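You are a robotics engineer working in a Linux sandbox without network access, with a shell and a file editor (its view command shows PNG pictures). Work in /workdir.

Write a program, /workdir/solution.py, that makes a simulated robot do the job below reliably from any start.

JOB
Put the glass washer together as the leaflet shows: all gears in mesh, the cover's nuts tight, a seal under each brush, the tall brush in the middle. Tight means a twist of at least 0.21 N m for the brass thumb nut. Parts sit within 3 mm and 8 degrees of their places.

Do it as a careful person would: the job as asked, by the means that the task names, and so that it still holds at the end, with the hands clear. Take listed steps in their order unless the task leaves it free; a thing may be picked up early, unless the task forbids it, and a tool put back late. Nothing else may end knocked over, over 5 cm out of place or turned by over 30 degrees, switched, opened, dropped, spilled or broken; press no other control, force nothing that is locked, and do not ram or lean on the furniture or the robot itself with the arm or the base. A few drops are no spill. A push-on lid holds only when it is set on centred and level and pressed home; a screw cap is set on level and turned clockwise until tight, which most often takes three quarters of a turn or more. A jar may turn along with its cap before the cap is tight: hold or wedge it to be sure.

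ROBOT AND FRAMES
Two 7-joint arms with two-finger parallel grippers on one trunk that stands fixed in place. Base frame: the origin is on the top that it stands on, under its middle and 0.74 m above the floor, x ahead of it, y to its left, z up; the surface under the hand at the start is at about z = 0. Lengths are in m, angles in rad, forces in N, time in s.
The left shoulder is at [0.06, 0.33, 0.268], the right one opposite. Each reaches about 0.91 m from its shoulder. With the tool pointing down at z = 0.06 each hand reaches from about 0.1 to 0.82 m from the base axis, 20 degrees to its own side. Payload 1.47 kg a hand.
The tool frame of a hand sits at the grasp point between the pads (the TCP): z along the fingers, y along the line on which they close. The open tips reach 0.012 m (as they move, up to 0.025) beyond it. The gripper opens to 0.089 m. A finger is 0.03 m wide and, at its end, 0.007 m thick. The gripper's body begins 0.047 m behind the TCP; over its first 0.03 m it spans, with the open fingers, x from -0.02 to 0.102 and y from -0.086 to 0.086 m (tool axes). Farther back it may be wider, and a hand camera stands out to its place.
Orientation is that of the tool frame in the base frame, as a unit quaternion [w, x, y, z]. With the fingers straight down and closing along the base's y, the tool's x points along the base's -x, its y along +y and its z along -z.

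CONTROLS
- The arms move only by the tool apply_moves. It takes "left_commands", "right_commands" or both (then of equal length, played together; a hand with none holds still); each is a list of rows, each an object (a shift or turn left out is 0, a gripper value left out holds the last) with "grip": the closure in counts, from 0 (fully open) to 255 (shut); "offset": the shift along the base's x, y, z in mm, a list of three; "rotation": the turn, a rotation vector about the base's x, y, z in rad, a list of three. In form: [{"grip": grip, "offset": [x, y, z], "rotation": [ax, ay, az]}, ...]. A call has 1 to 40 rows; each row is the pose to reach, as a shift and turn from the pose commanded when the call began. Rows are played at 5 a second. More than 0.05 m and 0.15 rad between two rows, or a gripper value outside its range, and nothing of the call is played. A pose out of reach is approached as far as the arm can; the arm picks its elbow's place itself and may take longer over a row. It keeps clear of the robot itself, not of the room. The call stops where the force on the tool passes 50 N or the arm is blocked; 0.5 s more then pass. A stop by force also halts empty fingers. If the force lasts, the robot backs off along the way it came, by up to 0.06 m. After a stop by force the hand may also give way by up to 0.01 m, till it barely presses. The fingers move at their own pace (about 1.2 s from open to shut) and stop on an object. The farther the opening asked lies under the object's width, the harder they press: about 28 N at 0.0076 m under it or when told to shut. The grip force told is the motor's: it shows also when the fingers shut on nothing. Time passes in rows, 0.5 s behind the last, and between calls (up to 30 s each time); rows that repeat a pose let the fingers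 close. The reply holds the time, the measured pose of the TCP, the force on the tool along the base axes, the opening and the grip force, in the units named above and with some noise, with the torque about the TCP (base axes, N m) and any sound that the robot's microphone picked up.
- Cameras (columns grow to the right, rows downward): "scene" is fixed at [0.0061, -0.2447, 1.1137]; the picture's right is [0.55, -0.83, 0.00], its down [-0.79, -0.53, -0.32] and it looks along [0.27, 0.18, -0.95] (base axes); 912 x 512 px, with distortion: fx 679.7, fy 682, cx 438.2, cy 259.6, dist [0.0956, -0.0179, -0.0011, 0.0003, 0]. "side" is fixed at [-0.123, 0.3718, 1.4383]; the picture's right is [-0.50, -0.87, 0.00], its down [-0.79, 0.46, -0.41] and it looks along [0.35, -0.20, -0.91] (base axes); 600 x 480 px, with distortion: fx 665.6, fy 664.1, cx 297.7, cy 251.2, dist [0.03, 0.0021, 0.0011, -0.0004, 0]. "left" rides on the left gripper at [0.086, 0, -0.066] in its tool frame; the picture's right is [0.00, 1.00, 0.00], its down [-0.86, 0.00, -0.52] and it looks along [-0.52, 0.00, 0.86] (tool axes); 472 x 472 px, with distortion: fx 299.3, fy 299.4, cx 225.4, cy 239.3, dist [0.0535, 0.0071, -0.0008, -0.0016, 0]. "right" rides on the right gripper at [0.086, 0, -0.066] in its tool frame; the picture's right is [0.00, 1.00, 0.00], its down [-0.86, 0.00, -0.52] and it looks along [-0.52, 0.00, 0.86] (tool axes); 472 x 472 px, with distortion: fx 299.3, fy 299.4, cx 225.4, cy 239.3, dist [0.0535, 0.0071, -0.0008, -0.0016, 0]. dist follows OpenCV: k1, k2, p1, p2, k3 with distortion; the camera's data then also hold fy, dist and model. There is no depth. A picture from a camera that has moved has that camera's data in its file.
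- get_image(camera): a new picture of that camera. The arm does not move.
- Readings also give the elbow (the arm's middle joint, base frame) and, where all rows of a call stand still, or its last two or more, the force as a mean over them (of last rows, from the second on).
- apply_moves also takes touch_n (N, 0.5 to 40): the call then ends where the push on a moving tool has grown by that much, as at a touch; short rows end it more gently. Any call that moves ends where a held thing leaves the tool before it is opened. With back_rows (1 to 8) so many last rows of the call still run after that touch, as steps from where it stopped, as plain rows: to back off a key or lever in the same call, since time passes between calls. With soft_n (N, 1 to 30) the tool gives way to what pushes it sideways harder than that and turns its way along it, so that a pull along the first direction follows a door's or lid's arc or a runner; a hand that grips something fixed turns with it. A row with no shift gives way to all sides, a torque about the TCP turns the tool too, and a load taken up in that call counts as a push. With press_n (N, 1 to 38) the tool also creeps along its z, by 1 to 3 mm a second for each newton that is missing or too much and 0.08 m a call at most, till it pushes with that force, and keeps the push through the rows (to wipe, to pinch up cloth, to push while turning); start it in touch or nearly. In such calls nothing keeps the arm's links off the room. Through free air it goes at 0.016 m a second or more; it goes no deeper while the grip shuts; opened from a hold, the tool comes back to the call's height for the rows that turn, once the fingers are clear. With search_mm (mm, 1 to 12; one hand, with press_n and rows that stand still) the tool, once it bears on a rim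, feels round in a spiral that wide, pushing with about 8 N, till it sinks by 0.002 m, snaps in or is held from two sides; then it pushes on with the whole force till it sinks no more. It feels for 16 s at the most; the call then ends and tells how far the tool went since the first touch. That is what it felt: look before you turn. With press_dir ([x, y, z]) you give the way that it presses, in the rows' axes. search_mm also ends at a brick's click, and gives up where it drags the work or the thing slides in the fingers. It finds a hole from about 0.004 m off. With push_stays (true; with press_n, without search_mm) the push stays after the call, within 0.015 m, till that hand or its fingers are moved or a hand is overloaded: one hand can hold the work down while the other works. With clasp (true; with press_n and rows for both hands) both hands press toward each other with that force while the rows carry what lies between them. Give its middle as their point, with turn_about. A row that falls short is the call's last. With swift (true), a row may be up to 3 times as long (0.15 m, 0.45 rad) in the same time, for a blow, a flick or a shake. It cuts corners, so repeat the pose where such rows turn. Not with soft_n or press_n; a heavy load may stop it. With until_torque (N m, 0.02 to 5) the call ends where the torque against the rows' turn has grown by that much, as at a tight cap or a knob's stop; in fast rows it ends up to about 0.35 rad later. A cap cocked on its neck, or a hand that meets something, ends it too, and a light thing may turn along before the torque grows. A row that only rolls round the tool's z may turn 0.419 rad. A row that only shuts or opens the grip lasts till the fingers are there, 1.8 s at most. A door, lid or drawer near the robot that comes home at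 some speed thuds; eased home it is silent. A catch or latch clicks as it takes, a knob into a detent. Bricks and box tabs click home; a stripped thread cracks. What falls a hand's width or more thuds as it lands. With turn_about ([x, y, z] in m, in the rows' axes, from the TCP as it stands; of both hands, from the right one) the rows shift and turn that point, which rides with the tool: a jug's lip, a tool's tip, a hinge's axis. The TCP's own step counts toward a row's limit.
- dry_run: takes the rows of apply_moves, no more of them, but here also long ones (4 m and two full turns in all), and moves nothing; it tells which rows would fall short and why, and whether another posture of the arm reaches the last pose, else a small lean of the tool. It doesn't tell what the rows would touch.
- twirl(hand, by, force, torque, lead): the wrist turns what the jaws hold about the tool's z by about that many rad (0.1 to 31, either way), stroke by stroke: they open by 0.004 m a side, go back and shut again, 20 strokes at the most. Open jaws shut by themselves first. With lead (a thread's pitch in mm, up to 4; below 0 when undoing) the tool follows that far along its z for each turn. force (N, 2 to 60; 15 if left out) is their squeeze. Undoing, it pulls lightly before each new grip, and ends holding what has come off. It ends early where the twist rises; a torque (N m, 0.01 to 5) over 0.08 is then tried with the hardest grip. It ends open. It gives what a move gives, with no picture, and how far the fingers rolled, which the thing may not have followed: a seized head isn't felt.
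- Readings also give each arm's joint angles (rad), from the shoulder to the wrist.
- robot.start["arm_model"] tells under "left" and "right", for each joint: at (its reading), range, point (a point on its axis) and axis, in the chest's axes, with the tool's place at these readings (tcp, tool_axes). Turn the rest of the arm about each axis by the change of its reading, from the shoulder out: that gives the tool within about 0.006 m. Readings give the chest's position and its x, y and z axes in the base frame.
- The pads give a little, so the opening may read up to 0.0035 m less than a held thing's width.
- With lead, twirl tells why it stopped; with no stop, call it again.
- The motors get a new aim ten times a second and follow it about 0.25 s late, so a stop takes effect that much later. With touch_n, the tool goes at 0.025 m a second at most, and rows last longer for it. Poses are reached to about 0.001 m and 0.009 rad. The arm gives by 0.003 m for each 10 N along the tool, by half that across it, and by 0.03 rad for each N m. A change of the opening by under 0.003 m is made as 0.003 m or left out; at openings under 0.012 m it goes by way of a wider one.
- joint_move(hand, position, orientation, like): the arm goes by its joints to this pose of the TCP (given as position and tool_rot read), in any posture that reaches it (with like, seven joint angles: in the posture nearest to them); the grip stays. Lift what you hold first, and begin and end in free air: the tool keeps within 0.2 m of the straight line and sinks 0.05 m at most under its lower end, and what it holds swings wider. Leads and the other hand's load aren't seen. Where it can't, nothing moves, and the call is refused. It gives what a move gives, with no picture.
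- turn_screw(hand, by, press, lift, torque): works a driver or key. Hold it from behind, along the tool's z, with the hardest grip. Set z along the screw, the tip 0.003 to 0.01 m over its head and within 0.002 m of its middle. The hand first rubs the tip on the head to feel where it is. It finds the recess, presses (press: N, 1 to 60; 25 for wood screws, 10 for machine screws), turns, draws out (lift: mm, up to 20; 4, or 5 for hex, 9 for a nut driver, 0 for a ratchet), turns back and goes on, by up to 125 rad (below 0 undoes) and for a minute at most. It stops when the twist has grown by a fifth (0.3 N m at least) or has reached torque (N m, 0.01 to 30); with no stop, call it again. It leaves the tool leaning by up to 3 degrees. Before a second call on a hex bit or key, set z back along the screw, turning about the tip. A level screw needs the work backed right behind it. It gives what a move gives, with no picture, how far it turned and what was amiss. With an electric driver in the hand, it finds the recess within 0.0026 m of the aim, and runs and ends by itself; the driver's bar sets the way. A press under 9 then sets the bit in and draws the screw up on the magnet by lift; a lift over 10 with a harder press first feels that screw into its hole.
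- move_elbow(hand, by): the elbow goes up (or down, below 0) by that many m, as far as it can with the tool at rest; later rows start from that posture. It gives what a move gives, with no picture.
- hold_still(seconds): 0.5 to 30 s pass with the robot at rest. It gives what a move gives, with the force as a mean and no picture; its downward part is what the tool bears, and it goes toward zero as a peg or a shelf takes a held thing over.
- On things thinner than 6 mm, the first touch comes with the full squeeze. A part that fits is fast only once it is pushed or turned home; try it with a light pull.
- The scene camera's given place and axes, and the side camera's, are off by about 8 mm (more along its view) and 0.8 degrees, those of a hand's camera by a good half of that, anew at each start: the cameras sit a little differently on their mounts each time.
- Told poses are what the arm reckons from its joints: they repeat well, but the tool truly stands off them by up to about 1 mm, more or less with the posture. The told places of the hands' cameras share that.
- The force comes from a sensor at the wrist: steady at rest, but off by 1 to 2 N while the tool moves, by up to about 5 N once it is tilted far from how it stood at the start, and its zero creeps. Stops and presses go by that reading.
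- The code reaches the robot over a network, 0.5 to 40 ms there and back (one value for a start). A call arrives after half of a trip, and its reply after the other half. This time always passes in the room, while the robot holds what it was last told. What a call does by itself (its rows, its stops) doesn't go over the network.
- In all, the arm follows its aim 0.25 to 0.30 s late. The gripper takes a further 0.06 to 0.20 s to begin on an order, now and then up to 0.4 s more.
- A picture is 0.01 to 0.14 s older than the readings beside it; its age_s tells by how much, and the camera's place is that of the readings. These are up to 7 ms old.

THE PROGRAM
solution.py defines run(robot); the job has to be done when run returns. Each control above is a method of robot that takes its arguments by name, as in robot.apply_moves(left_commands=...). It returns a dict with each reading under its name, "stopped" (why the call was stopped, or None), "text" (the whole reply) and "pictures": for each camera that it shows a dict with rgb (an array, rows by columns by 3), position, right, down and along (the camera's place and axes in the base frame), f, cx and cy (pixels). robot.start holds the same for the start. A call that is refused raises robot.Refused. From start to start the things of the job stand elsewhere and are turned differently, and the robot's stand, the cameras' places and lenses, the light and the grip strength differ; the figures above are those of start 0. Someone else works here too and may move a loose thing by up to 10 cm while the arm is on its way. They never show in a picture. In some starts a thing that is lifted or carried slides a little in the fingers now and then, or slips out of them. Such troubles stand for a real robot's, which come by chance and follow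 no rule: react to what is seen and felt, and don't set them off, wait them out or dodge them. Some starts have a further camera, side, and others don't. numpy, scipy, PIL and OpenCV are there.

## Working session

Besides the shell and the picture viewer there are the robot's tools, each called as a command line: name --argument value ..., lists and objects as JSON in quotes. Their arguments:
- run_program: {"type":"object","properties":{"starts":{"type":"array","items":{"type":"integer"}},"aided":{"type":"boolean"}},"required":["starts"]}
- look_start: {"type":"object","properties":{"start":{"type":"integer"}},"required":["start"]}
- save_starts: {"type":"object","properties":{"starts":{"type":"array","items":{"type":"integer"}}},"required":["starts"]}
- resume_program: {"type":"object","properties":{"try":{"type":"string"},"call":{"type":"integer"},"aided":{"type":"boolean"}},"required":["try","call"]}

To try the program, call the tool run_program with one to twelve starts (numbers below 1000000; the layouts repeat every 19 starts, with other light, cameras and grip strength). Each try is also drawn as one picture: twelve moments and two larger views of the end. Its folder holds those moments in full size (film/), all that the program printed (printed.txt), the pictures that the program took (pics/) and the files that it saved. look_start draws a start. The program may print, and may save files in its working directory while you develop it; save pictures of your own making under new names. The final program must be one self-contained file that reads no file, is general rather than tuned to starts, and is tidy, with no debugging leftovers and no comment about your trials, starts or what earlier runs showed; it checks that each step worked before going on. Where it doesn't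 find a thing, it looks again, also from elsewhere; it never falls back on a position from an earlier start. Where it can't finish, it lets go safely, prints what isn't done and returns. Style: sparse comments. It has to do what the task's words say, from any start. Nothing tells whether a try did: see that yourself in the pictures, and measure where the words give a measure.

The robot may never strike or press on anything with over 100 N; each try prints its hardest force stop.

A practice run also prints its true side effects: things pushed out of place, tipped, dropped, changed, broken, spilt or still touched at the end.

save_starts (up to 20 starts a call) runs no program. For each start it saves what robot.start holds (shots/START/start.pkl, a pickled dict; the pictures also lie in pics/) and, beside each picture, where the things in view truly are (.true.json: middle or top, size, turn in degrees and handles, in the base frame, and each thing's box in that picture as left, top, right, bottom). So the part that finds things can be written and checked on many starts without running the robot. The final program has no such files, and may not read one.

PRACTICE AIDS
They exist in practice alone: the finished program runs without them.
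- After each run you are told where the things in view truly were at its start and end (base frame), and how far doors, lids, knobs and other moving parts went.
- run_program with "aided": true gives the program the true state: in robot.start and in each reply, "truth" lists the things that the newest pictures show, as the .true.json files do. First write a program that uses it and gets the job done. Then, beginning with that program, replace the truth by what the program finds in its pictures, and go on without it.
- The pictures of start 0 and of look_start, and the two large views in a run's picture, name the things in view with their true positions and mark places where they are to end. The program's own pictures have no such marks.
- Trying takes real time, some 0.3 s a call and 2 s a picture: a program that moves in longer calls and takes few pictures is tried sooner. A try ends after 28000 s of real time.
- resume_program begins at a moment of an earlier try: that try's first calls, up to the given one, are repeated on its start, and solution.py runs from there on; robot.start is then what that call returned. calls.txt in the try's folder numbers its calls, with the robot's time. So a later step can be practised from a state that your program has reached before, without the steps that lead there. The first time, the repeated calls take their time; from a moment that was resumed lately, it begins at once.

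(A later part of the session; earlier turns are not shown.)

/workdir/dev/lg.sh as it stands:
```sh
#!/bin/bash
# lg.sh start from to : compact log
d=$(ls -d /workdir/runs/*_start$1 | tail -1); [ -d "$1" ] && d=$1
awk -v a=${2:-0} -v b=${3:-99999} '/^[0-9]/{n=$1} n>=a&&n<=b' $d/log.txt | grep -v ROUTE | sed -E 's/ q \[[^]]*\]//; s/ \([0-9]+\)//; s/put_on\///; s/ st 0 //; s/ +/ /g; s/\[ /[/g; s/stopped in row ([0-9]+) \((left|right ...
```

run_program --starts '[112,113,114,115,116,117,118,119,120,121,122,123]'

```text
start 112: the program ran to its end; ended at 887 s after 615 calls; force stops 0; side effects: none; picture: runs/024_start112/film.png
truly, at the start (base frame, m): glass washer base middle [0.283, 0.009, 0.044], turned 154.0 degrees; gear cover middle [0.399, 0.32, 0.016], turned -91.0 degrees; orange drive pinion middle [0.33, -0.384, 0.013], turned -90.0 degrees; white brush gear middle [0.24, -0.198, 0.048], turned -90.0 degrees; shaft seal middle [0.4, -0.181, 0.01], turned -90.0 degrees; short brush middle [0.205, 0.422, 0.06], turned 23.0 degrees; white brush gear middle [0.24, -0.291, 0.048], turned -90.0 degrees; shaft seal middle [0.4, -0.236, 0.01], turned -90.0 degrees; short brush middle [0.239, 0.322, 0.06], turned -91.0 degrees; white brush gear middle [0.246, -0.482, 0.043], turned -124.0 degrees; shaft seal middle [0.4, -0.291, 0.01], turned -90.0 degrees; short brush middle [0.238, 0.23, 0.06], turned -91.0 degrees; white brush gear middle [0.33, -0.198, 0.048], turned -90.0 degrees; shaft seal middle [0.4, -0.346, 0.01], turned -90.0 degrees; short brush middle [0.47, -0.191, 0.06], turned -90.0 degrees; white brush gear middle [0.33, -0.291, 0.048], turned -90.0 degrees
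truly, at the end (base frame, m): glass washer base middle [0.283, 0.009, 0.044], turned 154.0 degrees; gear cover middle [0.283, 0.01, 0.079], turned 153.0 degrees; white brush gear middle [0.265, 0.065, 0.093], turned -19.0 degrees; short brush middle [0.265, 0.065, 0.138], turned -64.0 degrees; white brush gear middle [0.283, 0.01, 0.093], turned -21.0 degrees; short brush middle [0.338, 0.028, 0.138], turned 153.0 degrees; shaft seal middle [0.283, 0.01, 0.094], turned -26.0 degrees; short brush middle [0.228, -0.009, 0.138], turned -147.0 degrees; short brush middle [0.301, -0.045, 0.138], turned -176.0 degrees; shaft seal middle [0.264, 0.065, 0.078], turned -82.0 degrees; tall brush middle [0.283, 0.009, 0.174], turned -57.0 degrees; brass thumb nut middle [0.375, -0.036, 0.081], turned 0.0 degrees; brass thumb nut middle [0.191, 0.055, 0.081], turned 33.0 degrees; washer gear tray middle [0.355, -0.291, 0.015], turned -90.0 degrees; washer cover tray middle [0.339, 0.32, 0.015], turned -91.0 degrees; glass washer leaflet middle [0.629, 0.315, 0.133], turned -90.0 degrees
Setback: the seal is not where it was seen
sim 887 s, real 2360 s, cpu 55 s

start 113: the program ran to its end; ended at 891 s after 606 calls; force stops 0; side effects: none; picture: runs/024_start113/film.png
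truly, at the start (base frame, m): glass washer base middle [0.359, 0.131, 0.044], turned 175.0 degrees; gear cover middle [0.39, 0.458, 0.016], turned -81.0 degrees; orange drive pinion middle [0.356, -0.276, 0.013], turned -88.0 degrees; white brush gear middle [0.258, -0.094, 0.048], turned -88.0 degrees; shaft seal middle [0.418, -0.071, 0.01], turned -88.0 degrees; short brush middle [0.138, 0.494, 0.055], turned -27.0 degrees; white brush gear middle [0.262, -0.187, 0.048], turned -88.0 degrees; shaft seal middle [0.42, -0.125, 0.01], turned -88.0 degrees; short brush middle [0.233, 0.432, 0.06], turned -81.0 degrees; white brush gear middle [0.266, -0.28, 0.048], turned -88.0 degrees; shaft seal middle [0.422, -0.18, 0.01], turned -88.0 degrees; short brush middle [0.248, 0.341, 0.06], turned -81.0 degrees; white brush gear middle [0.348, -0.09, 0.048], turned -88.0 degrees; shaft seal middle [0.424, -0.235, 0.01], turned -88.0 degrees; short brush middle [0.488, -0.078, 0.06], turned -88.0 degrees; white brush gear middle [0.352, -0.183, 0.048], turned -88.0 degrees
truly, at the end (base frame, m): glass washer base middle [0.359, 0.131, 0.044], turned 175.0 degrees; gear cover middle [0.36, 0.13, 0.079], turned 175.0 degrees; orange drive pinion middle [0.267, 0.099, 0.058], turned -132.0 degrees; white brush gear middle [0.404, 0.167, 0.093], turned -95.0 degrees; shaft seal middle [0.405, 0.167, 0.078], turned 148.0 degrees; short brush middle [0.322, 0.175, 0.138], turned -152.0 degrees; white brush gear middle [0.36, 0.131, 0.093], turned -54.0 degrees; shaft seal middle [0.397, 0.086, 0.078], turned -14.0 degrees; short brush middle [0.404, 0.168, 0.138], turned 124.0 degrees; white brush gear middle [0.315, 0.094, 0.093], turned -29.0 degrees; shaft seal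 middle [0.36, 0.131, 0.094], turned -60.0 degrees; short brush middle [0.314, 0.094, 0.138], turned -146.0 degrees; white brush gear middle [0.322, 0.175, 0.093], turned -65.0 degrees; short brush middle [0.397, 0.086, 0.138], turned -123.0 degrees; white brush gear middle [0.396, 0.086, 0.093], turned -60.0 degrees; shaft seal middle [0.322, 0.175, 0.078], turned -69.0 degrees
sim 891 s, real 2397 s, cpu 56 s

start 114: the program ran to its end; ended at 1277 s after 888 calls; force stops 0; side effects: none; picture: runs/024_start114/film.png
truly, at the start (base frame, m): glass washer base middle [0.28, 0.054, 0.044], turned 173.0 degrees; gear cover middle [0.386, 0.338, 0.016], turned -85.0 degrees; orange drive pinion middle [0.319, -0.383, 0.013], turned -92.0 degrees; white brush gear middle [0.234, -0.194, 0.048], turned -92.0 degrees; shaft seal middle [0.394, -0.182, 0.01], turned -92.0 degrees; short brush middle [0.219, 0.416, 0.06], turned -85.0 degrees; white brush gear middle [0.232, -0.287, 0.048], turned -92.0 degrees; shaft seal middle [0.393, -0.237, 0.01], turned -92.0 degrees; short brush middle [0.227, 0.324, 0.06], turned -85.0 degrees; white brush gear middle [0.229, -0.38, 0.048], turned -92.0 degrees; shaft seal middle [0.392, -0.292, 0.01], turned -92.0 degrees; short brush middle [0.235, 0.233, 0.06], turned -85.0 degrees; white brush gear middle [0.324, -0.197, 0.048], turned -92.0 degrees; shaft seal middle [0.39, -0.347, 0.01], turned -92.0 degrees; short brush middle [0.464, -0.194, 0.06], turned -92.0 degrees; white brush gear middle [0.322, -0.29, 0.048], turned -92.0 degrees
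truly, at the end (base frame, m): glass washer base middle [0.28, 0.054, 0.044], turned 173.0 degrees; gear cover middle [0.281, 0.053, 0.079], turned 173.0 degrees; orange drive pinion middle [0.187, 0.024, 0.058], turned -83.0 degrees; white brush gear middle [0.244, 0.099, 0.093], turned -36.0 degrees; shaft seal middle [0.326, 0.09, 0.078], turned 141.0 degrees; short brush middle [0.261, 0.452, 0.035], turned -148.0 degrees; white brush gear middle [0.316, 0.008, 0.093], turned -66.0 degrees; shaft seal middle [0.317, 0.008, 0.078], turned -12.0 degrees; short brush middle [0.326, 0.089, 0.138], turned -178.0 degrees; white brush gear middle [0.235, 0.018, 0.093], turned -30.0 degrees; shaft seal middle [0.281, 0.054, 0.094], turned -23.0 degrees; short brush middle [0.235, 0.019, 0.138], turned -152.0 degrees; white brush gear middle [0.326, 0.089, 0.093], turned -67.0 degrees; shaft seal middle [0.235, 0.019, 0.078], turned -36.0 degrees; short brush middle [0.316, 0.008, 0.138], turned -158.0 degrees; white brush gear middle [0.28, 0.054, 0.093], turned -26.0 degrees
Setback: the pinion does not go on
Setback: the short brush slipped out of the hand
Setback: the short brush is not where it was seen
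Setback: no short brush is in sight
Setback: the fingers missed the short brush
Setback: no short brush is in sight
Setback: no short brush is in sight
Setback: the short brush is not where it was seen
Not done: short brush, tall brush
sim 1277 s, real 2903 s, cpu 162 s

start 115: the program ran to its end; ended at 898 s after 626 calls; force stops 0; side effects: none; picture: runs/024_start115/film.png
truly, at the start (base frame, m): glass washer base middle [0.307, 0.024, 0.044], turned 163.0 degrees; gear cover middle [0.418, 0.332, 0.016], turned -89.0 degrees; orange drive pinion middle [0.337, -0.367, 0.013], turned -84.0 degrees; white brush gear middle [0.228, -0.192, 0.048], turned -84.0 degrees; shaft seal middle [0.386, -0.158, 0.01], turned -84.0 degrees; short brush middle [0.256, 0.42, 0.06], turned -89.0 degrees; white brush gear middle [0.238, -0.284, 0.048], turned -84.0 degrees; shaft seal middle [0.392, -0.213, 0.01], turned -84.0 degrees; short brush middle [0.258, 0.328, 0.06], turned -89.0 degrees; white brush gear middle [0.165, -0.435, 0.043], turned -6.0 degrees; shaft seal middle [0.397, -0.268, 0.01], turned -84.0 degrees; short brush middle [0.261, 0.236, 0.06], turned -89.0 degrees; white brush gear middle [0.318, -0.182, 0.048], turned -84.0 degrees; shaft seal middle [0.403, -0.322, 0.01], turned -84.0 degrees; short brush middle [0.457, -0.161, 0.06], turned -84.0 degrees; white brush gear middle [0.328, -0.275, 0.048], turned -84.0 degrees
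truly, at the end (base frame, m): glass washer base middle [0.307, 0.024, 0.044], turned 163.0 degrees; gear cover middle [0.307, 0.023, 0.079], turned 163.0 degrees; white brush gear middle [0.358, 0.051, 0.093], turned -47.0 degrees; shaft seal middle [0.358, 0.052, 0.078], turned 139.0 degrees; short brush middle [0.279, 0.076, 0.138], turned -166.0 degrees; white brush gear middle [0.307, 0.024, 0.093], turned -59.0 degrees; shaft seal middle [0.334, -0.026, 0.078], turned -28.0 degrees; short brush middle [0.357, 0.052, 0.138], turned -105.0 degrees; white brush gear middle [0.256, -0.003, 0.093], turned 96.0 degrees; shaft seal middle [0.307, 0.024, 0.094], turned -40.0 degrees; short brush middle [0.256, -0.003, 0.138], turned -105.0 degrees; white brush gear middle [0.279, 0.075, 0.093], turned -47.0 degrees; shaft seal middle [0.256, -0.003, 0.078], turned -41.0 degrees; short brush middle [0.334, -0.027, 0.138], turned -131.0 degrees; white brush gear middle [0.334, -0.027, 0.093], turned -50.0 degrees; shaft seal middle [0.28, 0.076, 0.078], turned -84.0 degrees
Setback: the seal slipped out of the hand
sim 898 s, real 2402 s, cpu 56 s

start 116: the program ran to its end; ended at 926 s after 630 calls; force stops 0; side effects: none; picture: runs/024_start116/film.png
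truly, at the start (base frame, m): glass washer base middle [0.273, 0.015, 0.044], turned 5.0 degrees; gear cover middle [0.409, 0.307, 0.016], turned -90.0 degrees; orange drive pinion middle [0.342, -0.374, 0.013], turned -87.0 degrees; white brush gear middle [0.242, -0.193, 0.048], turned -87.0 degrees; shaft seal middle [0.401, -0.167, 0.01], turned -87.0 degrees; short brush middle [0.209, 0.431, 0.06], turned 123.0 degrees; white brush gear middle [0.247, -0.286, 0.048], turned -87.0 degrees; shaft seal middle [0.404, -0.222, 0.01], turned -87.0 degrees; short brush middle [0.249, 0.307, 0.06], turned -90.0 degrees; shaft seal middle [0.407, -0.277, 0.01], turned -87.0 degrees; short brush middle [0.249, 0.215, 0.06], turned -90.0 degrees; white brush gear middle [0.332, -0.188, 0.048], turned -87.0 degrees; shaft seal middle [0.41, -0.332, 0.01], turned -87.0 degrees; short brush middle [0.471, -0.173, 0.06], turned -87.0 degrees; white brush gear middle [0.337, -0.281, 0.048], turned -87.0 degrees; shaft seal middle [0.413, -0.387, 0.01], turned -87.0 degrees
truly, at the end (base frame, m): glass washer base middle [0.273, 0.015, 0.044], turned 5.0 degrees; gear cover middle [0.273, 0.014, 0.079], turned -175.0 degrees; short brush middle [0.31, 0.059, 0.138], turned 8.0 degrees; white brush gear middle [0.273, 0.015, 0.093], turned -14.0 degrees; short brush middle [0.229, 0.053, 0.138], turned -145.0 degrees; white brush gear middle [0.31, 0.059, 0.093], turned -79.0 degrees; shaft seal middle [0.273, 0.015, 0.094], turned -18.0 degrees; short brush middle [0.317, -0.022, 0.138], turned -115.0 degrees; shaft seal middle [0.31, 0.06, 0.078], turned -51.0 degrees; short brush middle [0.235, -0.029, 0.138], turned -52.0 degrees; tall brush middle [0.274, 0.015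, 0.174], turned -52.0 degrees; brass thumb nut middle [0.376, 0.023, 0.081], turned 4.0 degrees; brass thumb nut middle [0.17, 0.006, 0.081], turned 44.0 degrees; washer gear tray middle [0.362, -0.28, 0.015], turned -87.0 degrees; washer cover tray middle [0.349, 0.307, 0.015], turned -90.0 degrees; glass washer leaflet middle [0.632, 0.316, 0.133], turned -91.0 degrees
Setback: the washer is not where it was
sim 926 s, real 2418 s, cpu 58 s

start 117: the program ran to its end; ended at 903 s after 622 calls; force stops 0; side effects: none; picture: runs/024_start117/film.png
truly, at the start (base frame, m): glass washer base middle [0.321, 0.128, 0.044], turned -160.0 degrees; gear cover middle [0.398, 0.428, 0.016], turned -91.0 degrees; orange drive pinion middle [0.389, -0.27, 0.013], turned -85.0 degrees; white brush gear middle [0.284, -0.092, 0.048], turned -85.0 degrees; shaft seal middle [0.442, -0.062, 0.01], turned -85.0 degrees; short brush middle [0.154, 0.519, 0.055], turned -20.0 degrees; white brush gear middle [0.292, -0.185, 0.048], turned -85.0 degrees; shaft seal middle [0.447, -0.117, 0.01], turned -85.0 degrees; short brush middle [0.238, 0.43, 0.06], turned -91.0 degrees; white brush gear middle [0.252, -0.383, 0.043], turned -102.0 degrees; shaft seal middle [0.451, -0.172, 0.01], turned -85.0 degrees; short brush middle [0.237, 0.338, 0.06], turned -91.0 degrees; white brush gear middle [0.374, -0.085, 0.048], turned -85.0 degrees; shaft seal middle [0.455, -0.227, 0.01], turned -85.0 degrees; short brush middle [0.513, -0.067, 0.06], turned -85.0 degrees; white brush gear middle [0.381, -0.177, 0.048], turned -85.0 degrees
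truly, at the end (base frame, m): glass washer base middle [0.321, 0.127, 0.044], turned -160.0 degrees; gear cover middle [0.322, 0.127, 0.079], turned -160.0 degrees; orange drive pinion middle [0.251, 0.058, 0.058], turned -108.0 degrees; white brush gear middle [0.346, 0.18, 0.093], turned -70.0 degrees; shaft seal middle [0.346, 0.181, 0.078], turned 27.0 degrees; short brush middle [0.346, 0.181, 0.138], turned -150.0 degrees; white brush gear middle [0.321, 0.128, 0.093], turned -59.0 degrees; shaft seal middle [0.374, 0.104, 0.078], turned -65.0 degrees; short brush middle [0.268, 0.152, 0.138], turned -130.0 degrees; white brush gear middle [0.297, 0.074, 0.093], turned -62.0 degrees; shaft seal middle [0.321, 0.128, 0.094], turned -64.0 degrees; short brush middle [0.373, 0.103, 0.138], turned 139.0 degrees; white brush gear middle [0.269, 0.152, 0.093], turned -34.0 degrees; shaft seal middle [0.297, 0.075, 0.078], turned -35.0 degrees; short brush middle [0.297, 0.074, 0.138], turned 175.0 degrees; white brush gear middle [0.374, 0.103, 0.093], turned -63.0 degrees
Setback: the seal is not where it was seen
sim 903 s, real 2369 s, cpu 61 s

start 118: the program ran to its end; ended at 1026 s after 717 calls; force stops 0; side effects: none; picture: runs/024_start118/film.png
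truly, at the start (base frame, m): glass washer base middle [0.308, 0.003, 0.044], turned -178.0 degrees; gear cover middle [0.364, 0.276, 0.016], turned -89.0 degrees; orange drive pinion middle [0.267, -0.439, 0.013], turned -91.0 degrees; white brush gear middle [0.179, -0.251, 0.048], turned -91.0 degrees; shaft seal middle [0.34, -0.236, 0.01], turned -91.0 degrees; short brush middle [0.186, 0.397, 0.06], turned 175.0 degrees; white brush gear middle [0.178, -0.344, 0.048], turned -91.0 degrees; shaft seal middle [0.339, -0.291, 0.01], turned -91.0 degrees; short brush middle [0.204, 0.273, 0.06], turned -89.0 degrees; white brush gear middle [0.168, -0.446, 0.048], turned -23.0 degrees; shaft seal middle [0.338, -0.346, 0.01], turned -91.0 degrees; short brush middle [0.206, 0.181, 0.06], turned -89.0 degrees; white brush gear middle [0.269, -0.253, 0.048], turned -91.0 degrees; shaft seal middle [0.338, -0.401, 0.01], turned -91.0 degrees; short brush middle [0.409, -0.247, 0.06], turned -91.0 degrees; white brush gear middle [0.268, -0.346, 0.048], turned -91.0 degrees
truly, at the end (base frame, m): glass washer base middle [0.308, 0.003, 0.044], turned -178.0 degrees; gear cover middle [0.308, 0.002, 0.079], turned -178.0 degrees; orange drive pinion middle [0.22, -0.041, 0.058], turned -114.0 degrees; white brush gear middle [0.265, 0.042, 0.093], turned -64.0 degrees; shaft seal middle [0.348, 0.045, 0.078], turned 150.0 degrees; short brush middle [0.348, 0.045, 0.138], turned 27.0 degrees; white brush gear middle [0.35, -0.037, 0.093], turned -64.0 degrees; shaft seal middle [0.351, -0.037, 0.078], turned -6.0 degrees; short brush middle [0.265, 0.043, 0.138], turned -117.0 degrees; white brush gear middle [0.269, -0.04, 0.093], turned 61.0 degrees; shaft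 seal middle [0.308, 0.002, 0.094], turned -22.0 degrees; short brush middle [0.35, -0.037, 0.138], turned -116.0 degrees; white brush gear middle [0.348, 0.045, 0.093], turned 0.0 degrees; shaft seal middle [0.269, -0.04, 0.078], turned -37.0 degrees; short brush middle [0.269, -0.04, 0.138], turned -29.0 degrees; white brush gear middle [0.308, 0.002, 0.093], turned -9.0 degrees
Setback: the pinion does not go on
Setback: the cover slipped out of the hand
Setback: the cover slipped out of the hand
Setback: the hand met something at the seal
sim 1026 s, real 2986 s, cpu 64 s

start 119: the program ran to its end; ended at 896 s after 631 calls; force stops 0; side effects: none; picture: runs/024_start119/film.png
truly, at the start (base frame, m): glass washer base middle [0.28, -0.069, 0.044], turned 15.0 degrees; gear cover middle [0.419, 0.213, 0.016], turned -89.0 degrees; orange drive pinion middle [0.371, -0.463, 0.013], turned -83.0 degrees; white brush gear middle [0.259, -0.288, 0.048], turned -83.0 degrees; shaft seal middle [0.416, -0.253, 0.01], turned -83.0 degrees; short brush middle [0.12, 0.211, 0.055], turned 5.0 degrees; white brush gear middle [0.27, -0.381, 0.048], turned -83.0 degrees; shaft seal middle [0.423, -0.307, 0.01], turned -83.0 degrees; short brush middle [0.259, 0.211, 0.06], turned -89.0 degrees; white brush gear middle [0.156, -0.517, 0.043], turned -168.0 degrees; shaft seal middle [0.429, -0.362, 0.01], turned -83.0 degrees; short brush middle [0.26, 0.119, 0.06], turned -89.0 degrees; white brush gear middle [0.349, -0.278, 0.048], turned -83.0 degrees; shaft seal middle [0.436, -0.417, 0.01], turned -83.0 degrees; short brush middle [0.487, -0.254, 0.06], turned -83.0 degrees; white brush gear middle [0.36, -0.37, 0.048], turned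 -83.0 degrees
truly, at the end (base frame, m): glass washer base middle [0.28, -0.069, 0.044], turned 15.0 degrees; gear cover middle [0.281, -0.07, 0.079], turned -165.0 degrees; orange drive pinion middle [0.356, -0.006, 0.058], turned -68.0 degrees; white brush gear middle [0.251, -0.12, 0.093], turned -38.0 degrees; shaft seal middle [0.252, -0.119, 0.078], turned 143.0 degrees; short brush middle [0.23, -0.04, 0.138], turned -40.0 degrees; white brush gear middle [0.281, -0.069, 0.093], turned -9.0 degrees; shaft seal middle [0.23, -0.039, 0.078], turned 7.0 degrees; short brush middle [0.309, -0.019, 0.138], turned -96.0 degrees; white brush gear middle [0.309, -0.019, 0.093], turned -94.0 degrees; shaft seal middle [0.281, -0.069, 0.094], turned -32.0 degrees; short brush middle [0.331, -0.098, 0.138], turned -74.0 degrees; white brush gear middle [0.331, -0.098, 0.093], turned -39.0 degrees; shaft seal middle [0.31, -0.019, 0.078], turned -40.0 degrees; short brush middle [0.251, -0.12, 0.138], turned -38.0 degrees; white brush gear middle [0.23, -0.04, 0.093], turned -38.0 degrees
Setback: the short brush slipped out of the hand
sim 896 s, real 2315 s, cpu 54 s

start 120: the program ran to its end; ended at 1374 s after 982 calls; force stops 1, the hardest at 60 N; side effects: none; picture: runs/024_start120/film.png
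truly, at the start (base frame, m): glass washer base middle [0.292, 0.15, 0.044], turned -88.0 degrees; gear cover middle [0.391, 0.464, 0.016], turned -88.0 degrees; orange drive pinion middle [0.327, -0.236, 0.013], turned -90.0 degrees; white brush gear middle [0.237, -0.05, 0.048], turned -90.0 degrees; shaft seal middle [0.396, -0.032, 0.01], turned -90.0 degrees; white brush gear middle [0.237, -0.143, 0.048], turned -90.0 degrees; shaft seal middle [0.397, -0.087, 0.01], turned -90.0 degrees; short brush middle [0.231, 0.459, 0.06], turned -88.0 degrees; white brush gear middle [0.237, -0.236, 0.048], turned -90.0 degrees; shaft seal middle [0.397, -0.142, 0.01], turned -90.0 degrees; short brush middle [0.234, 0.368, 0.06], turned -88.0 degrees; white brush gear middle [0.327, -0.05, 0.048], turned -90.0 degrees; shaft seal middle [0.397, -0.197, 0.01], turned -90.0 degrees; short brush middle [0.466, -0.042, 0.06], turned -90.0 degrees; white brush gear middle [0.327, -0.143, 0.048], turned -90.0 degrees; shaft seal middle [0.397, -0.252, 0.01], turned -90.0 degrees
truly, at the end (base frame, m): glass washer base middle [0.292, 0.149, 0.044], turned -88.0 degrees; gear cover middle [0.293, 0.15, 0.079], turned -88.0 degrees; white brush gear middle [0.249, 0.189, 0.093], turned -88.0 degrees; shaft seal middle [0.331, 0.192, 0.088], turned 155.0 degrees; short brush middle [0.212, 0.587, 0.06], turned -5.0 degrees; white brush gear middle [0.292, 0.149, 0.093], turned -40.0 degrees; shaft seal middle [0.331, 0.192, 0.078], turned -88.0 degrees; short brush middle [0.231, 0.459, 0.06], turned -88.0 degrees; white brush gear middle [0.335, 0.11, 0.093], turned -57.0 degrees; shaft seal middle [0.292, 0.15, 0.094], turned -46.0 degrees; white brush gear middle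 [0.253, 0.107, 0.093], turned -87.0 degrees; shaft seal middle [0.335, 0.11, 0.078], turned -22.0 degrees; short brush middle [0.466, -0.042, 0.06], turned -90.0 degrees; white brush gear middle [0.331, 0.192, 0.093], turned -59.0 degrees; shaft seal middle [0.397, -0.252, 0.01], turned -90.0 degrees; tall brush middle [0.467, -0.242, 0.08], turned -90.0 degrees
Setback: the pinion is not where it was seen
Setback: the pinion does not go on
Setback: stopped in row 2 (right hand): the force on the tool passed its limit at 60 N (the readings are from after the stop); the commanded pose is now the measured one
Setback: the seal fell off its shaft
Setback: the seal does not go home
Setback: the seal does not go home
Setback: the seal does not go home
Setback: the seal does not go home
Setback: the seal does not go home
Not done: seal, seal, seal, short brush, short brush, short brush, short brush, tall brush
sim 1374 s, real 3276 s, cpu 193 s

start 121: the program ran to its end; ended at 911 s after 635 calls; force stops 0; side effects: none; picture: runs/024_start121/film.png
truly, at the start (base frame, m): glass washer base middle [0.389, 0.051, 0.044], turned 0.0 degrees; gear cover middle [0.399, 0.37, 0.016], turned -87.0 degrees; orange drive pinion middle [0.378, -0.329, 0.013], turned -87.0 degrees; white brush gear middle [0.279, -0.148, 0.048], turned -87.0 degrees; shaft seal middle [0.438, -0.123, 0.01], turned -87.0 degrees; short brush middle [0.156, 0.38, 0.055], turned -102.0 degrees; white brush gear middle [0.284, -0.241, 0.048], turned -87.0 degrees; shaft seal middle [0.441, -0.178, 0.01], turned -87.0 degrees; short brush middle [0.239, 0.362, 0.06], turned -87.0 degrees; white brush gear middle [0.172, -0.398, 0.043], turned 70.0 degrees; shaft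 seal middle [0.444, -0.233, 0.01], turned -87.0 degrees; short brush middle [0.244, 0.27, 0.06], turned -87.0 degrees; white brush gear middle [0.369, -0.143, 0.048], turned -87.0 degrees; shaft seal middle [0.446, -0.288, 0.01], turned -87.0 degrees; short brush middle [0.509, -0.13, 0.06], turned -87.0 degrees; white brush gear middle [0.374, -0.236, 0.048], turned -87.0 degrees
truly, at the end (base frame, m): glass washer base middle [0.389, 0.051, 0.044], turned 0.0 degrees; gear cover middle [0.389, 0.05, 0.079], turned 180.0 degrees; orange drive pinion middle [0.478, 0.091, 0.058], turned 97.0 degrees; white brush gear middle [0.347, 0.01, 0.093], turned -53.0 degrees; shaft seal middle [0.348, 0.01, 0.078], turned 154.0 degrees; short brush middle [0.348, 0.092, 0.138], turned 107.0 degrees; white brush gear middle [0.389, 0.05, 0.093], turned -23.0 degrees; shaft seal middle [0.349, 0.092, 0.078], turned -12.0 degrees; short brush middle [0.431, 0.091, 0.138], turned 123.0 degrees; white brush gear middle [0.43, 0.091, 0.093], turned 69.0 degrees; shaft seal middle [0.389, 0.051, 0.094], turned -22.0 degrees; short brush middle [0.347, 0.011, 0.138], turned -177.0 degrees; white brush gear middle [0.43, 0.009, 0.093], turned -86.0 degrees; shaft seal middle [0.431, 0.091, 0.078], turned -58.0 degrees; short brush middle [0.43, 0.01, 0.138], turned -178.0 degrees; white brush gear middle [0.348, 0.092, 0.093], turned -24.0 degrees
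sim 911 s, real 2513 s, cpu 56 s

start 122: the program ran to its end; ended at 921 s after 634 calls; force stops 0; side effects: none; picture: runs/024_start122/film.png
truly, at the start (base frame, m): glass washer base middle [0.292, 0.034, 0.044], turned -16.0 degrees; gear cover middle [0.4, 0.325, 0.016], turned -91.0 degrees; orange drive pinion middle [0.355, -0.383, 0.013], turned -87.0 degrees; white brush gear middle [0.254, -0.203, 0.048], turned -87.0 degrees; shaft seal middle [0.413, -0.176, 0.01], turned -87.0 degrees; white brush gear middle [0.259, -0.296, 0.048], turned -87.0 degrees; shaft seal middle [0.416, -0.231, 0.01], turned -87.0 degrees; short brush middle [0.24, 0.328, 0.06], turned -91.0 degrees; white brush gear middle [0.265, -0.388, 0.048], turned -87.0 degrees; shaft seal middle [0.419, -0.286, 0.01], turned -87.0 degrees; short brush middle [0.238, 0.236, 0.06], turned -91.0 degrees; white brush gear middle [0.344, -0.197, 0.048], turned -87.0 degrees; shaft seal middle [0.422, -0.341, 0.01], turned -87.0 degrees; short brush middle [0.483, -0.182, 0.06], turned -87.0 degrees; white brush gear middle [0.349, -0.29, 0.048], turned -87.0 degrees; shaft seal middle [0.426, -0.396, 0.01], turned -87.0 degrees
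truly, at the end (base frame, m): glass washer base middle [0.292, 0.033, 0.044], turned -16.0 degrees; gear cover middle [0.293, 0.033, 0.079], turned 164.0 degrees; short brush middle [0.264, 0.085, 0.138], turned 18.0 degrees; white brush gear middle [0.292, 0.034, 0.093], turned -28.0 degrees; shaft seal middle [0.265, 0.085, 0.078], turned -27.0 degrees; short brush middle [0.343, 0.062, 0.138], turned 163.0 degrees; shaft seal middle [0.293, 0.034, 0.094], turned -38.0 degrees; short brush middle [0.241, 0.005, 0.138], turned -135.0 degrees; short brush middle [0.32, -0.017, 0.138], turned -39.0 degrees; white brush gear middle [0.264, 0.085, 0.093], turned -16.0 degrees; tall brush middle [0.293, 0.034, 0.174], turned -73.0 degrees; brass thumb nut middle [0.391, 0.004, 0.081], turned 11.0 degrees; brass thumb nut middle [0.193, 0.062, 0.081], turned 48.0 degrees; washer gear tray middle [0.374, -0.289, 0.015], turned -87.0 degrees; washer cover tray middle [0.34, 0.326, 0.015], turned -91.0 degrees; glass washer leaflet middle [0.636, 0.325, 0.133], turned -90.0 degrees
Setback: the gear slipped out of the hand
Setback: the nut slipped out of the hand
sim 921 s, real 2425 s, cpu 58 s

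start 123: the program ran to its end; ended at 912 s after 648 calls; force stops 0; side effects: none; picture: runs/024_start123/film.png
truly, at the start (base frame, m): glass washer base middle [0.274, 0.153, 0.044], turned 177.0 degrees; gear cover middle [0.415, 0.419, 0.016], turned -90.0 degrees; orange drive pinion middle [0.327, -0.272, 0.013], turned -89.0 degrees; white brush gear middle [0.235, -0.087, 0.048], turned -89.0 degrees; shaft seal middle [0.395, -0.068, 0.01], turned -89.0 degrees; short brush middle [0.113, 0.445, 0.055], turned -137.0 degrees; white brush gear middle [0.236, -0.18, 0.048], turned -89.0 degrees; shaft seal middle [0.395, -0.123, 0.01], turned -89.0 degrees; short brush middle [0.255, 0.419, 0.06], turned -90.0 degrees; white brush gear middle [0.227, -0.385, 0.043], turned -106.0 degrees; shaft seal middle [0.396, -0.178, 0.01], turned -89.0 degrees; short brush middle [0.255, 0.327, 0.06], turned -90.0 degrees; white brush gear middle [0.325, -0.086, 0.048], turned -89.0 degrees; shaft seal middle [0.397, -0.233, 0.01], turned -89.0 degrees; short brush middle [0.465, -0.077, 0.06], turned -89.0 degrees; white brush gear middle [0.326, -0.179, 0.048], turned -89.0 degrees
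truly, at the end (base frame, m): glass washer base middle [0.274, 0.153, 0.044], turned 177.0 degrees; gear cover middle [0.274, 0.152, 0.079], turned 177.0 degrees; short brush middle [0.234, 0.196, 0.138], turned 97.0 degrees; white brush gear middle [0.273, 0.153, 0.093], turned -26.0 degrees; short brush middle [0.316, 0.192, 0.138], turned -123.0 degrees; shaft seal middle [0.274, 0.153, 0.094], turned -61.0 degrees; short brush middle [0.23, 0.115, 0.138], turned -148.0 degrees; white brush gear middle [0.235, 0.196, 0.093], turned -56.0 degrees; short brush middle [0.312, 0.11, 0.138], turned -65.0 degrees; shaft seal middle [0.235, 0.197, 0.078], turned -68.0 degrees; tall brush middle [0.273, 0.152, 0.174], turned -92.0 degrees; brass thumb nut middle [0.377, 0.147, 0.081], turned 43.0 degrees; brass thumb nut middle [0.171, 0.158, 0.081], turned 105.0 degrees; blue t-shirt middle [0.478, -0.456, 0.049], its own corners (two of the hem, then the upper outer ends) [[0.596, -0.46, 0.007], [0.453, -0.471, 0.006], [0.594, -0.392, 0.006], [0.551, -0.52, 0.006]], the middle of its top edge [0.341, -0.434, 0.009], 12% lying open; washer cover tray middle [0.355, 0.419, 0.015], turned -90.0 degrees; laundry basket middle [0.475, -0.454, 0.04], turned -90.0 degrees
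sim 912 s, real 2504 s, cpu 56 s
```

```bash
cd /workdir/dev; cat sb.sh l.sh; W=190 ./sb.sh 120 'passed its limit' 28 25 | head -70
```

```text
#!/bin/bash
# sb.sh start pattern before after
/workdir/dev/lg.sh $1 2>/dev/null | sed -E 's/ M [-0-9.]+//; s/fit\///; s/ \{.stops.*//; s/: the force on the tool changed.*//' | grep -B${3:-8} -A${4:-0} -E "PRINT.*($2)"
#!/bin/bash
/workdir/dev/lg.sh "$@" 2>/dev/null | sed -E 's/ M [-0-9.]+//; s/fit\///; s/ \{.stops.*//; s/: the (force on the tool changed|torque).*//'
474 711.4 r insert/travel [396.8 -87.5 130.2] h69.9/0.1 gap 20.5 g 3.3 F [-0.2 -0.4 0.1] 
475 713.8 r insert/travel [332.1 192.3 192.7] h72.4/0.2 gap 20.5 g 3.8 F [-0.3 -0.5 0.3] 
476 714.8 r insert [332.1 192.3 192.5] h72.4/0.1 gap 20.5 g 3.4 F [-0.1 -0.3 0.2] 
 HELD 477 seal [-0. 0.02 0.17] [0. 0. -0.] share 0.88
 MEASURE 477 cover slack 1.5 [292.97 150.57 68. ] moved [0.78 0.53] -0.09 share 0.84
 MEASURE 477 shaft slack 2 [331.66 192.48 0. ] moved [0.35 -0.07] -0.00 share 0.76
478 716.7 r insert/settle [332. 192.5 169.5] h72.4/0.2 gap 20.5 g 3.4 F [-0.4 -0.7 -0.1] 
479 718.1 r insert/lower [331.7 192.7 159.4] h72.4/0.2 gap 20.5 g 3.5 F [-0.4 -0.6 0.5] 
480 719.0 r grip [331.7 192.7 159.3] h72.4/0.1 gap 31.9 g 0.1 F [-0.2 -0.4 -0.3] 
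481 720.0 r rise [331.9 192.8 177.8] h72.4/0.2 gap 31.9 g 0.1 F [-0.4 -0.3 -0.8] 
482 720.7 r push_home/reach_over/settle [331.7 193. 173.5] h72.4/0.2 gap 31.9 g 0.1 F [0. -0.4 -0.2] 
483 722.1 r push_home/reach_over/grip [331.5 192.6 172.9] h72.4/0.1 gap 8.4 g 0.2 F [-0.4 -0.5 -0.1] 
484 723.0 r push_home/bear_down [331.4 192.6 170.6] h72.4/0.1 gap 8.4 g 0.0 F [-0.3 0. 0. ] 
485 723.9 r push_home/bear_down [331.2 192.3 167.1] h72.4/0.1 gap 8.4 g 0.1 F [-0.4 -0.4 0.2] 
486 724.9 r push_home/bear_down [331.4 192.8 167. ] h72.4/0.3 gap 8.4 g 0.0 F [-1.1 -1.6 4.9] 
487 725.8 r push_home/bear_down [331.9 193.6 166.4] h72.4/0.3 gap 8.4 g 0.3 F [-0.9 -1.2 6.6] 
488 726.8 r push_home/bear_down [332. 193.8 165.8] h72.4/0.5 gap 8.4 g 0.1 F [-0.9 -1. 10. ] 
489 727.5 r push_home/bear_down [332.1 194.1 165.5] h72.4/0.6 gap 8.4 g 0.1 F [-1.5 -1.9 12.9] 
490 728.3 r push_home/bear_down [332.2 194.3 166.2] h72.3/0.8 gap 8.4 g 0.2 F [-2.3 -3. 17.6] 
491 729.0 r push_home [331.8 194. 166.5] h72.3/0.9 gap 8.7 g 1.5 F [0. 1.4 15.1] 
492 730.0 r push_home/bear_down [331.8 194.1 166.4] h72.3/0.7 gap 8.7 g 0.6 F [-2.3 -3. 21. ] 
493 730.7 r push_home [331.7 193.9 166.5] h72.3/1.0 gap 8.7 g 0.1 F [-1.3 1.6 19.5] 
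494 731.6 r push_home/bear_down [331.7 193.9 166.4] h72.3/1.1 gap 8.7 g 0.6 F [-2.2 -0.6 23.6] 
495 732.4 r push_home/bear_down [331.7 193.9 166.4] h72.3/1.1 gap 8.7 g 0.3 F [-2.5 -3.2 28.4] 
496 733.1 r push_home [331.6 193.8 166.5] h72.3/1.4 gap 8.7 g 0.5 F [-1.4 1.3 27.1] 
497 734.1 r push_home/bear_down [331.7 193.9 166.4] h72.3/1.3 gap 8.7 g 0.6 F [-2.7 -3.5 32.3] 
498 734.8 r push_home [331.6 193.7 166.4] h72.3/1.5 gap 8.7 g 0.9 F [-1.5 1.3 30.5] 
499 735.7 r push_home/bear_down [330.8 190.9 159.2] h72.3/1.0 gap 8.4 g 0.5 F [-0.5 -0.8 1.6]STOP2: the force on the tool passed its limit at 60 N (the readings are from after the
PRINT Setback: STOP2: the force on the tool passed its limit at 60 N (the readings are from after the stop); the commanded pose is now the measured one
500 736.9 r recover/let_go/rise [330.9 190.6 209.7] h72.3/1.0 gap 8.4 g 0.2 F [-0.4 -0.4 -0.4] 
501 740.2 r recover/track_washer/overview/use/park/travel [395.5 -89.9 230.3] h36.3/0.5 gap 8.4 g 0.0 F [-0.3 -0.5 -0.4] 
502 741.6 r recover/track_washer/overview/use/park/travel [390.1 -329.9 230. ] h0.1/0.1 gap 8.4 g 0.0 F [-0.2 -0.3 -0.2] 
503 744.6 l recover/track_washer/overview/travel [312.6 149.9 285. ] h0.1/10.0 gap 45.6 g 0.0 F [0.3 0. 0.1] 
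504 746.0 l recover/track_washer/overview/travel [312.6 150. 285. ] h0.1/10.0 gap 88.9 g 0.0 F [0.1 0. 0.2] 
505 747.0 l recover/track_washer/overview [312.6 150. 285. ] h0.1/10.0 gap 88.9 g 0.1 F [0.3 0. 0.1] 
 MEASURE 506 cover slack 1.5 [291.73 150.08 68. ] moved [0.04 0.16] -0.19 share 0.95
507 748.3 l recover/survey/overview/travel [360.4 234.6 299.7] h-0.1/25.0 gap 88.9 g 0.2 F [-0.1 0. 0.3] 
508 749.3 l recover/survey/overview [360.5 234.6 299.8] h-0.1/25.0 gap 88.9 g 0.0 F [0.2 0. -0.2] 
 STOCK None ta(466,-242,5) sh(466,-41,5) sh(233,367,5) se(397,-252,5) se(395,-31,5) sh(212,586,5) sh(231,459,5)
510 751.4 l push_home/reach_over/travel [331.4 192.1 172. ] h-10.1/-0.4 gap 88.9 g 0.2 F [0. 0.2 0. ] 
511 753.4 l push_home/reach_over/grip [331.6 192.8 172.5] h-10.1/0.1 gap 8.4 g 0.1 F [0.3 0.2 0.2] 
512 754.3 l push_home/bear_down [331.3 192.8 169.8] h-10.1/0.1 gap 8.4 g 0.0 F [0.3 0.3 0.4] 
513 755.3 l push_home/bear_down [331.6 192.9 166.9] h-10.1/0.1 gap 8.4 g 0.0 F [0.3 -0.1 0.5] 
514 756.2 l push_home/bear_down [331.6 193. 163.4] h-10.1/0.0 gap 8.4 g 0.1 F [0.1 0. 0.1] 
515 757.1 l push_home/bear_down [331.8 192.9 161.1] h-10.1/0.1 gap 8.4 g 0.1 F [0. 0.1 0.1] 
516 757.9 l push_home/bear_down [331.7 192.6 159.4] h-10.1/0.1 gap 8.4 g 0.1 F [0.5 0.2 1.4] 
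517 758.9 l push_home [331.8 192.8 173.1] h-10.1/0.1 gap 8.4 g 0.1 F [0.2 0.1 0.2] 
PRINT Setback: the seal fell off its shaft
518 759.8 l recover/let_go/rise [331.4 192.9 210.3] h-10.1/0.1 gap 8.4 g 0.1 F [0.2 0.3 0.1] 
519 761.2 l recover/track_washer/overview/travel [311.4 149.9 285.5] h0.0/10.1 gap 8.4 g 0.0 F [-0.1 -0.1 0. ] 
520 763.1 l recover/track_washer/overview/travel [311.9 149.9 284.7] h0.0/10.1 gap 88.5 g 0.0 F [0.1 0.4 0. ] 
521 764.1 l recover/track_washer/overview [311.9 149.8 284.7] h0.0/10.1 gap 88.5 g 0.1 F [0. 0.3 -0.1] 
 MEASURE 522 cover slack 1.5 [291.75 149.83 68. ] moved [0.05 -0.1 ] -0.16 share 0.95
523 766.2 l recover/survey/overview/travel [360.6 233.3 299.5] h-0.2/25.0 gap 88.5 g 0.0 F [0. 0.2 0. ] 
```

```bash
cd /workdir/dev; for s in 114; do W=170 ./sb.sh $s 'pinion does not go' 50 0; done
```

```text
35 54.7 l get_bearings/circle_base [277.5 38.7 220. ] h78.6/-0.1 gap 88.8 g 0.0 F [-0.2 -0.1 0.4] 
 MEASURE 36 base slack 8 [280.25 53.19 0. ] moved [-0.28 -0.66] 0.09 share 0.91
37 57.1 l get_bearings/circle_base/travel [265.2 55.1 219.8] h-6.6/20.1 gap 88.8 g 0.0 F [-0.1 -0.3 0.2] 
38 58.5 l get_bearings/circle_base/travel [265.2 55.1 219.7] h-6.6/19.9 gap 69.9 g 0.1 F [0. -0.4 0.2] 
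39 59.5 l get_bearings/circle_base [265.2 55.1 219.7] h-6.6/19.9 gap 69.9 g 0.0 F [0. -0.5 0. ] 
 MEASURE 40 base slack 8 [279.51 54.09 0. ] moved [-0.74 0.9 ] -0.04 share 0.89
41 63.2 l get_bearings/circle_base/travel [281.4 68.8 219.9] h-96.3/20.2 gap 69.9 g 0.0 F [-0.3 -0.6 0. ] 
42 64.4 l get_bearings/circle_base/travel [281.4 68.7 219.8] h-96.8/20.2 gap 50.0 g 0.0 F [-0.4 -0.6 0. ] 
43 65.4 l get_bearings/circle_base [281.4 68.8 219.8] h-96.8/20.2 gap 50.0 g 0.0 F [-0.2 -0.4 0.2] 
 MEASURE 44 base slack 8 [280.72 54.41 0. ] moved [1.21 0.32] 0.02 share 0.86
45 67.7 l get_bearings/circle_base/travel [295.7 53.8 220.1] h178.7/0.2 gap 50.0 g 0.0 F [-0.1 -0.6 0.4] 
46 68.9 l get_bearings/circle_base/travel [295.7 54.1 219.6] h178.7/0.2 gap 30.0 g 0.1 F [-0.2 -0.6 0.1] 
47 69.9 l get_bearings/circle_base [295.7 54.1 219.6] h178.7/0.2 gap 30.0 g 0.1 F [-0.3 -0.2 0.3] 
 MEASURE 48 base slack 8 [280.82 53.89 0. ] moved [0.1 -0.52] -0.07 share 0.87
 MOUNT [-4.39 0.27 -0.42] [4.5 2.05 1.15]
 STOCK None ta(458,-393,5) sh(227,324,5) sh(464,-193,5) sh(235,232,5) sh(219,415,5) ge(323,-196,5) ge(321,-289,5) ge(234,-194,5) ge(231,-287,5) ge(229,-380,5) co(386,337,
 PLAN right pinion [319.43 -382.79 5. ] [8.16 -22.5 0. ]
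49 92.3 l fetch/take/use/park/travel [389.9 393.7 229.8] h-0.0/0.1 gap 30.0 g 0.1 F [-0.2 -0.5 0.1] 
50 93.8 r fetch/take/travel [319.1 -383.2 109.1] h-24.2/0.0 gap 30.0 g 0.0 F [-0.1 -0.1 0.1] 
51 95.1 r fetch/take/travel [319.5 -382.5 74.9] h-24.2/0.0 gap 52.9 g 0.0 F [-0.2 -0.2 0.1] 
52 96.1 r fetch/take [319.5 -382.5 74.9] h-24.2/0.0 gap 52.9 g 0.1 F [-0.1 -0.4 0.1] 
 MEASURE 53 pinion slack 6 [318.92 -382.72 5. ] moved [-0.51 0.06] -0.02 share 0.90
 MEASURE 53 pinion slack 18 [318.93 -382.73 5. ] moved [-0.5 0.06] -0.02 share 0.90
54 97.1 r fetch/take/settle [319. -382.9 69.4] h-24.2/0.2 gap 52.9 g 0.0 F [0.5 -0.4 0. ] 
55 99.2 r fetch/take/lower [318.5 -382.3 30.8] h-24.2/0.0 gap 52.9 g 0.0 F [0.2 -0.3 0.2] 
56 101.2 r fetch/take/lift/grip [318.7 -382.3 30.9] h-24.2/0.0 gap 43.7 g 27.0 F [-0.1 -0.5 0.4] 
57 102.9 r fetch/take/lift/rise [318.3 -382.7 101.5] h-24.2/0.0 gap 43.7 g 26.9 F [0.3 -0.1 -0.4] 
58 104.2 r insert/travel [318.4 -382.3 169.6] h-24.2/0.0 gap 43.7 g 27.6 F [0.1 -0.3 -0.3] 
59 106.7 r insert/travel [186.5 24.7 169.1] h-24.2/0.0 gap 42.9 g 24.6 F [0. -0.4 -0.3] 
60 107.8 r insert/travel [186.4 24.4 130.8] h-24.4/0.0 gap 42.9 g 25.3 F [-0.6 -0.4 0.1] 
61 108.8 r insert [187.1 23.9 130.6] h-24.7/0.0 gap 42.9 g 24.6 F [-0.1 -0.7 -0.2] 
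 HELD 62 pinion [0.02 -0.01 -5.44] [0. 2. 5.] share 0.92
 MEASURE 62 base slack 1.5 [280.34 53.88 0. ] moved [-0.18 0.03] -0.05 share 0.87
63 110.2 r insert/settle [187.1 24. 94. ] h-24.2/0.0 gap 42.9 g 24.9 F [-0.3 -0.4 -0.2] 
64 112.7 r insert/lower [186.6 24.3 74.1] h-24.3/0.0 gap 42.9 g 25.4 F [-0.3 -1. 0.7]STOP10
65 114.5 r insert/rise [187.3 24.3 125.5] h-24.2/0.0 gap 42.9 g 24.6 F [-0.3 -0.9 -0.4] 
66 115.5 r insert [187.1 24.4 125.9] h-24.2/0.0 gap 42.9 g 24.7 F [-0.2 -0.6 -0.2] 
 HELD 67 pinion [0.01 -0. 0.01] [-0. 2. -3.] share 0.93
 MEASURE 67 base slack 1.5 [280.33 53.99 0. ] moved [-0.2 0.14] -0.05 share 0.90
68 116.9 r insert/settle [186.5 24.3 93.9] h-24.2/0.0 gap 42.9 g 25.2 F [-0.3 -0.4 0.2] 
69 119.5 r insert/lower [186.6 24.4 74.1] h-24.2/0.0 gap 42.9 g 24.9 F [0. -0.7 0.2]STOP10
70 121.2 r insert/rise [187.2 24.2 125.6] h-24.2/0.0 gap 42.9 g 25.1 F [0.1 -0.4 -0.2] 
71 122.3 r insert [187.1 24.2 125.2] h-24.2/0.0 gap 42.9 g 25.1 F [-0.2 -0.5 -0.2] 
 HELD 72 pinion [0.01 -0.01 -0.01] [-0. 2. -0.] share 0.93
 MEASURE 72 base slack 1.5 [280.35 54.01 0. ] moved [-0.18 0.16] -0.05 share 0.85
73 123.6 r insert/settle [186.7 24. 93.9] h-24.2/0.0 gap 42.9 g 25.0 F [0.3 -0.5 0.1] 
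74 125.5 r insert/lower [186.8 24.4 84.3] h-24.2/0.0 gap 42.9 g 24.5 F [0.1 -0.6 0.2]STOP6
75 143.2 r insert/feel_for_hole [186.3 24.3 74.1] h-24.4/0.0 gap 42.9 g 24.5 F [13.4 -7. 9.4] {'the right tool went since the first touch': [-0.0005, -0.0004,
76 144.4 r insert/lower [186.5 24.4 74.1] h-24.2/0.0 gap 42.9 g 24.6 F [0.1 -0.8 0.4]STOP3
77 146.2 r insert/rise [186.2 23.5 125.3] h-24.2/0.0 gap 42.9 g 24.7 F [0.1 -0.4 0. ] 
PRINT Setback: the pinion does not go on
```

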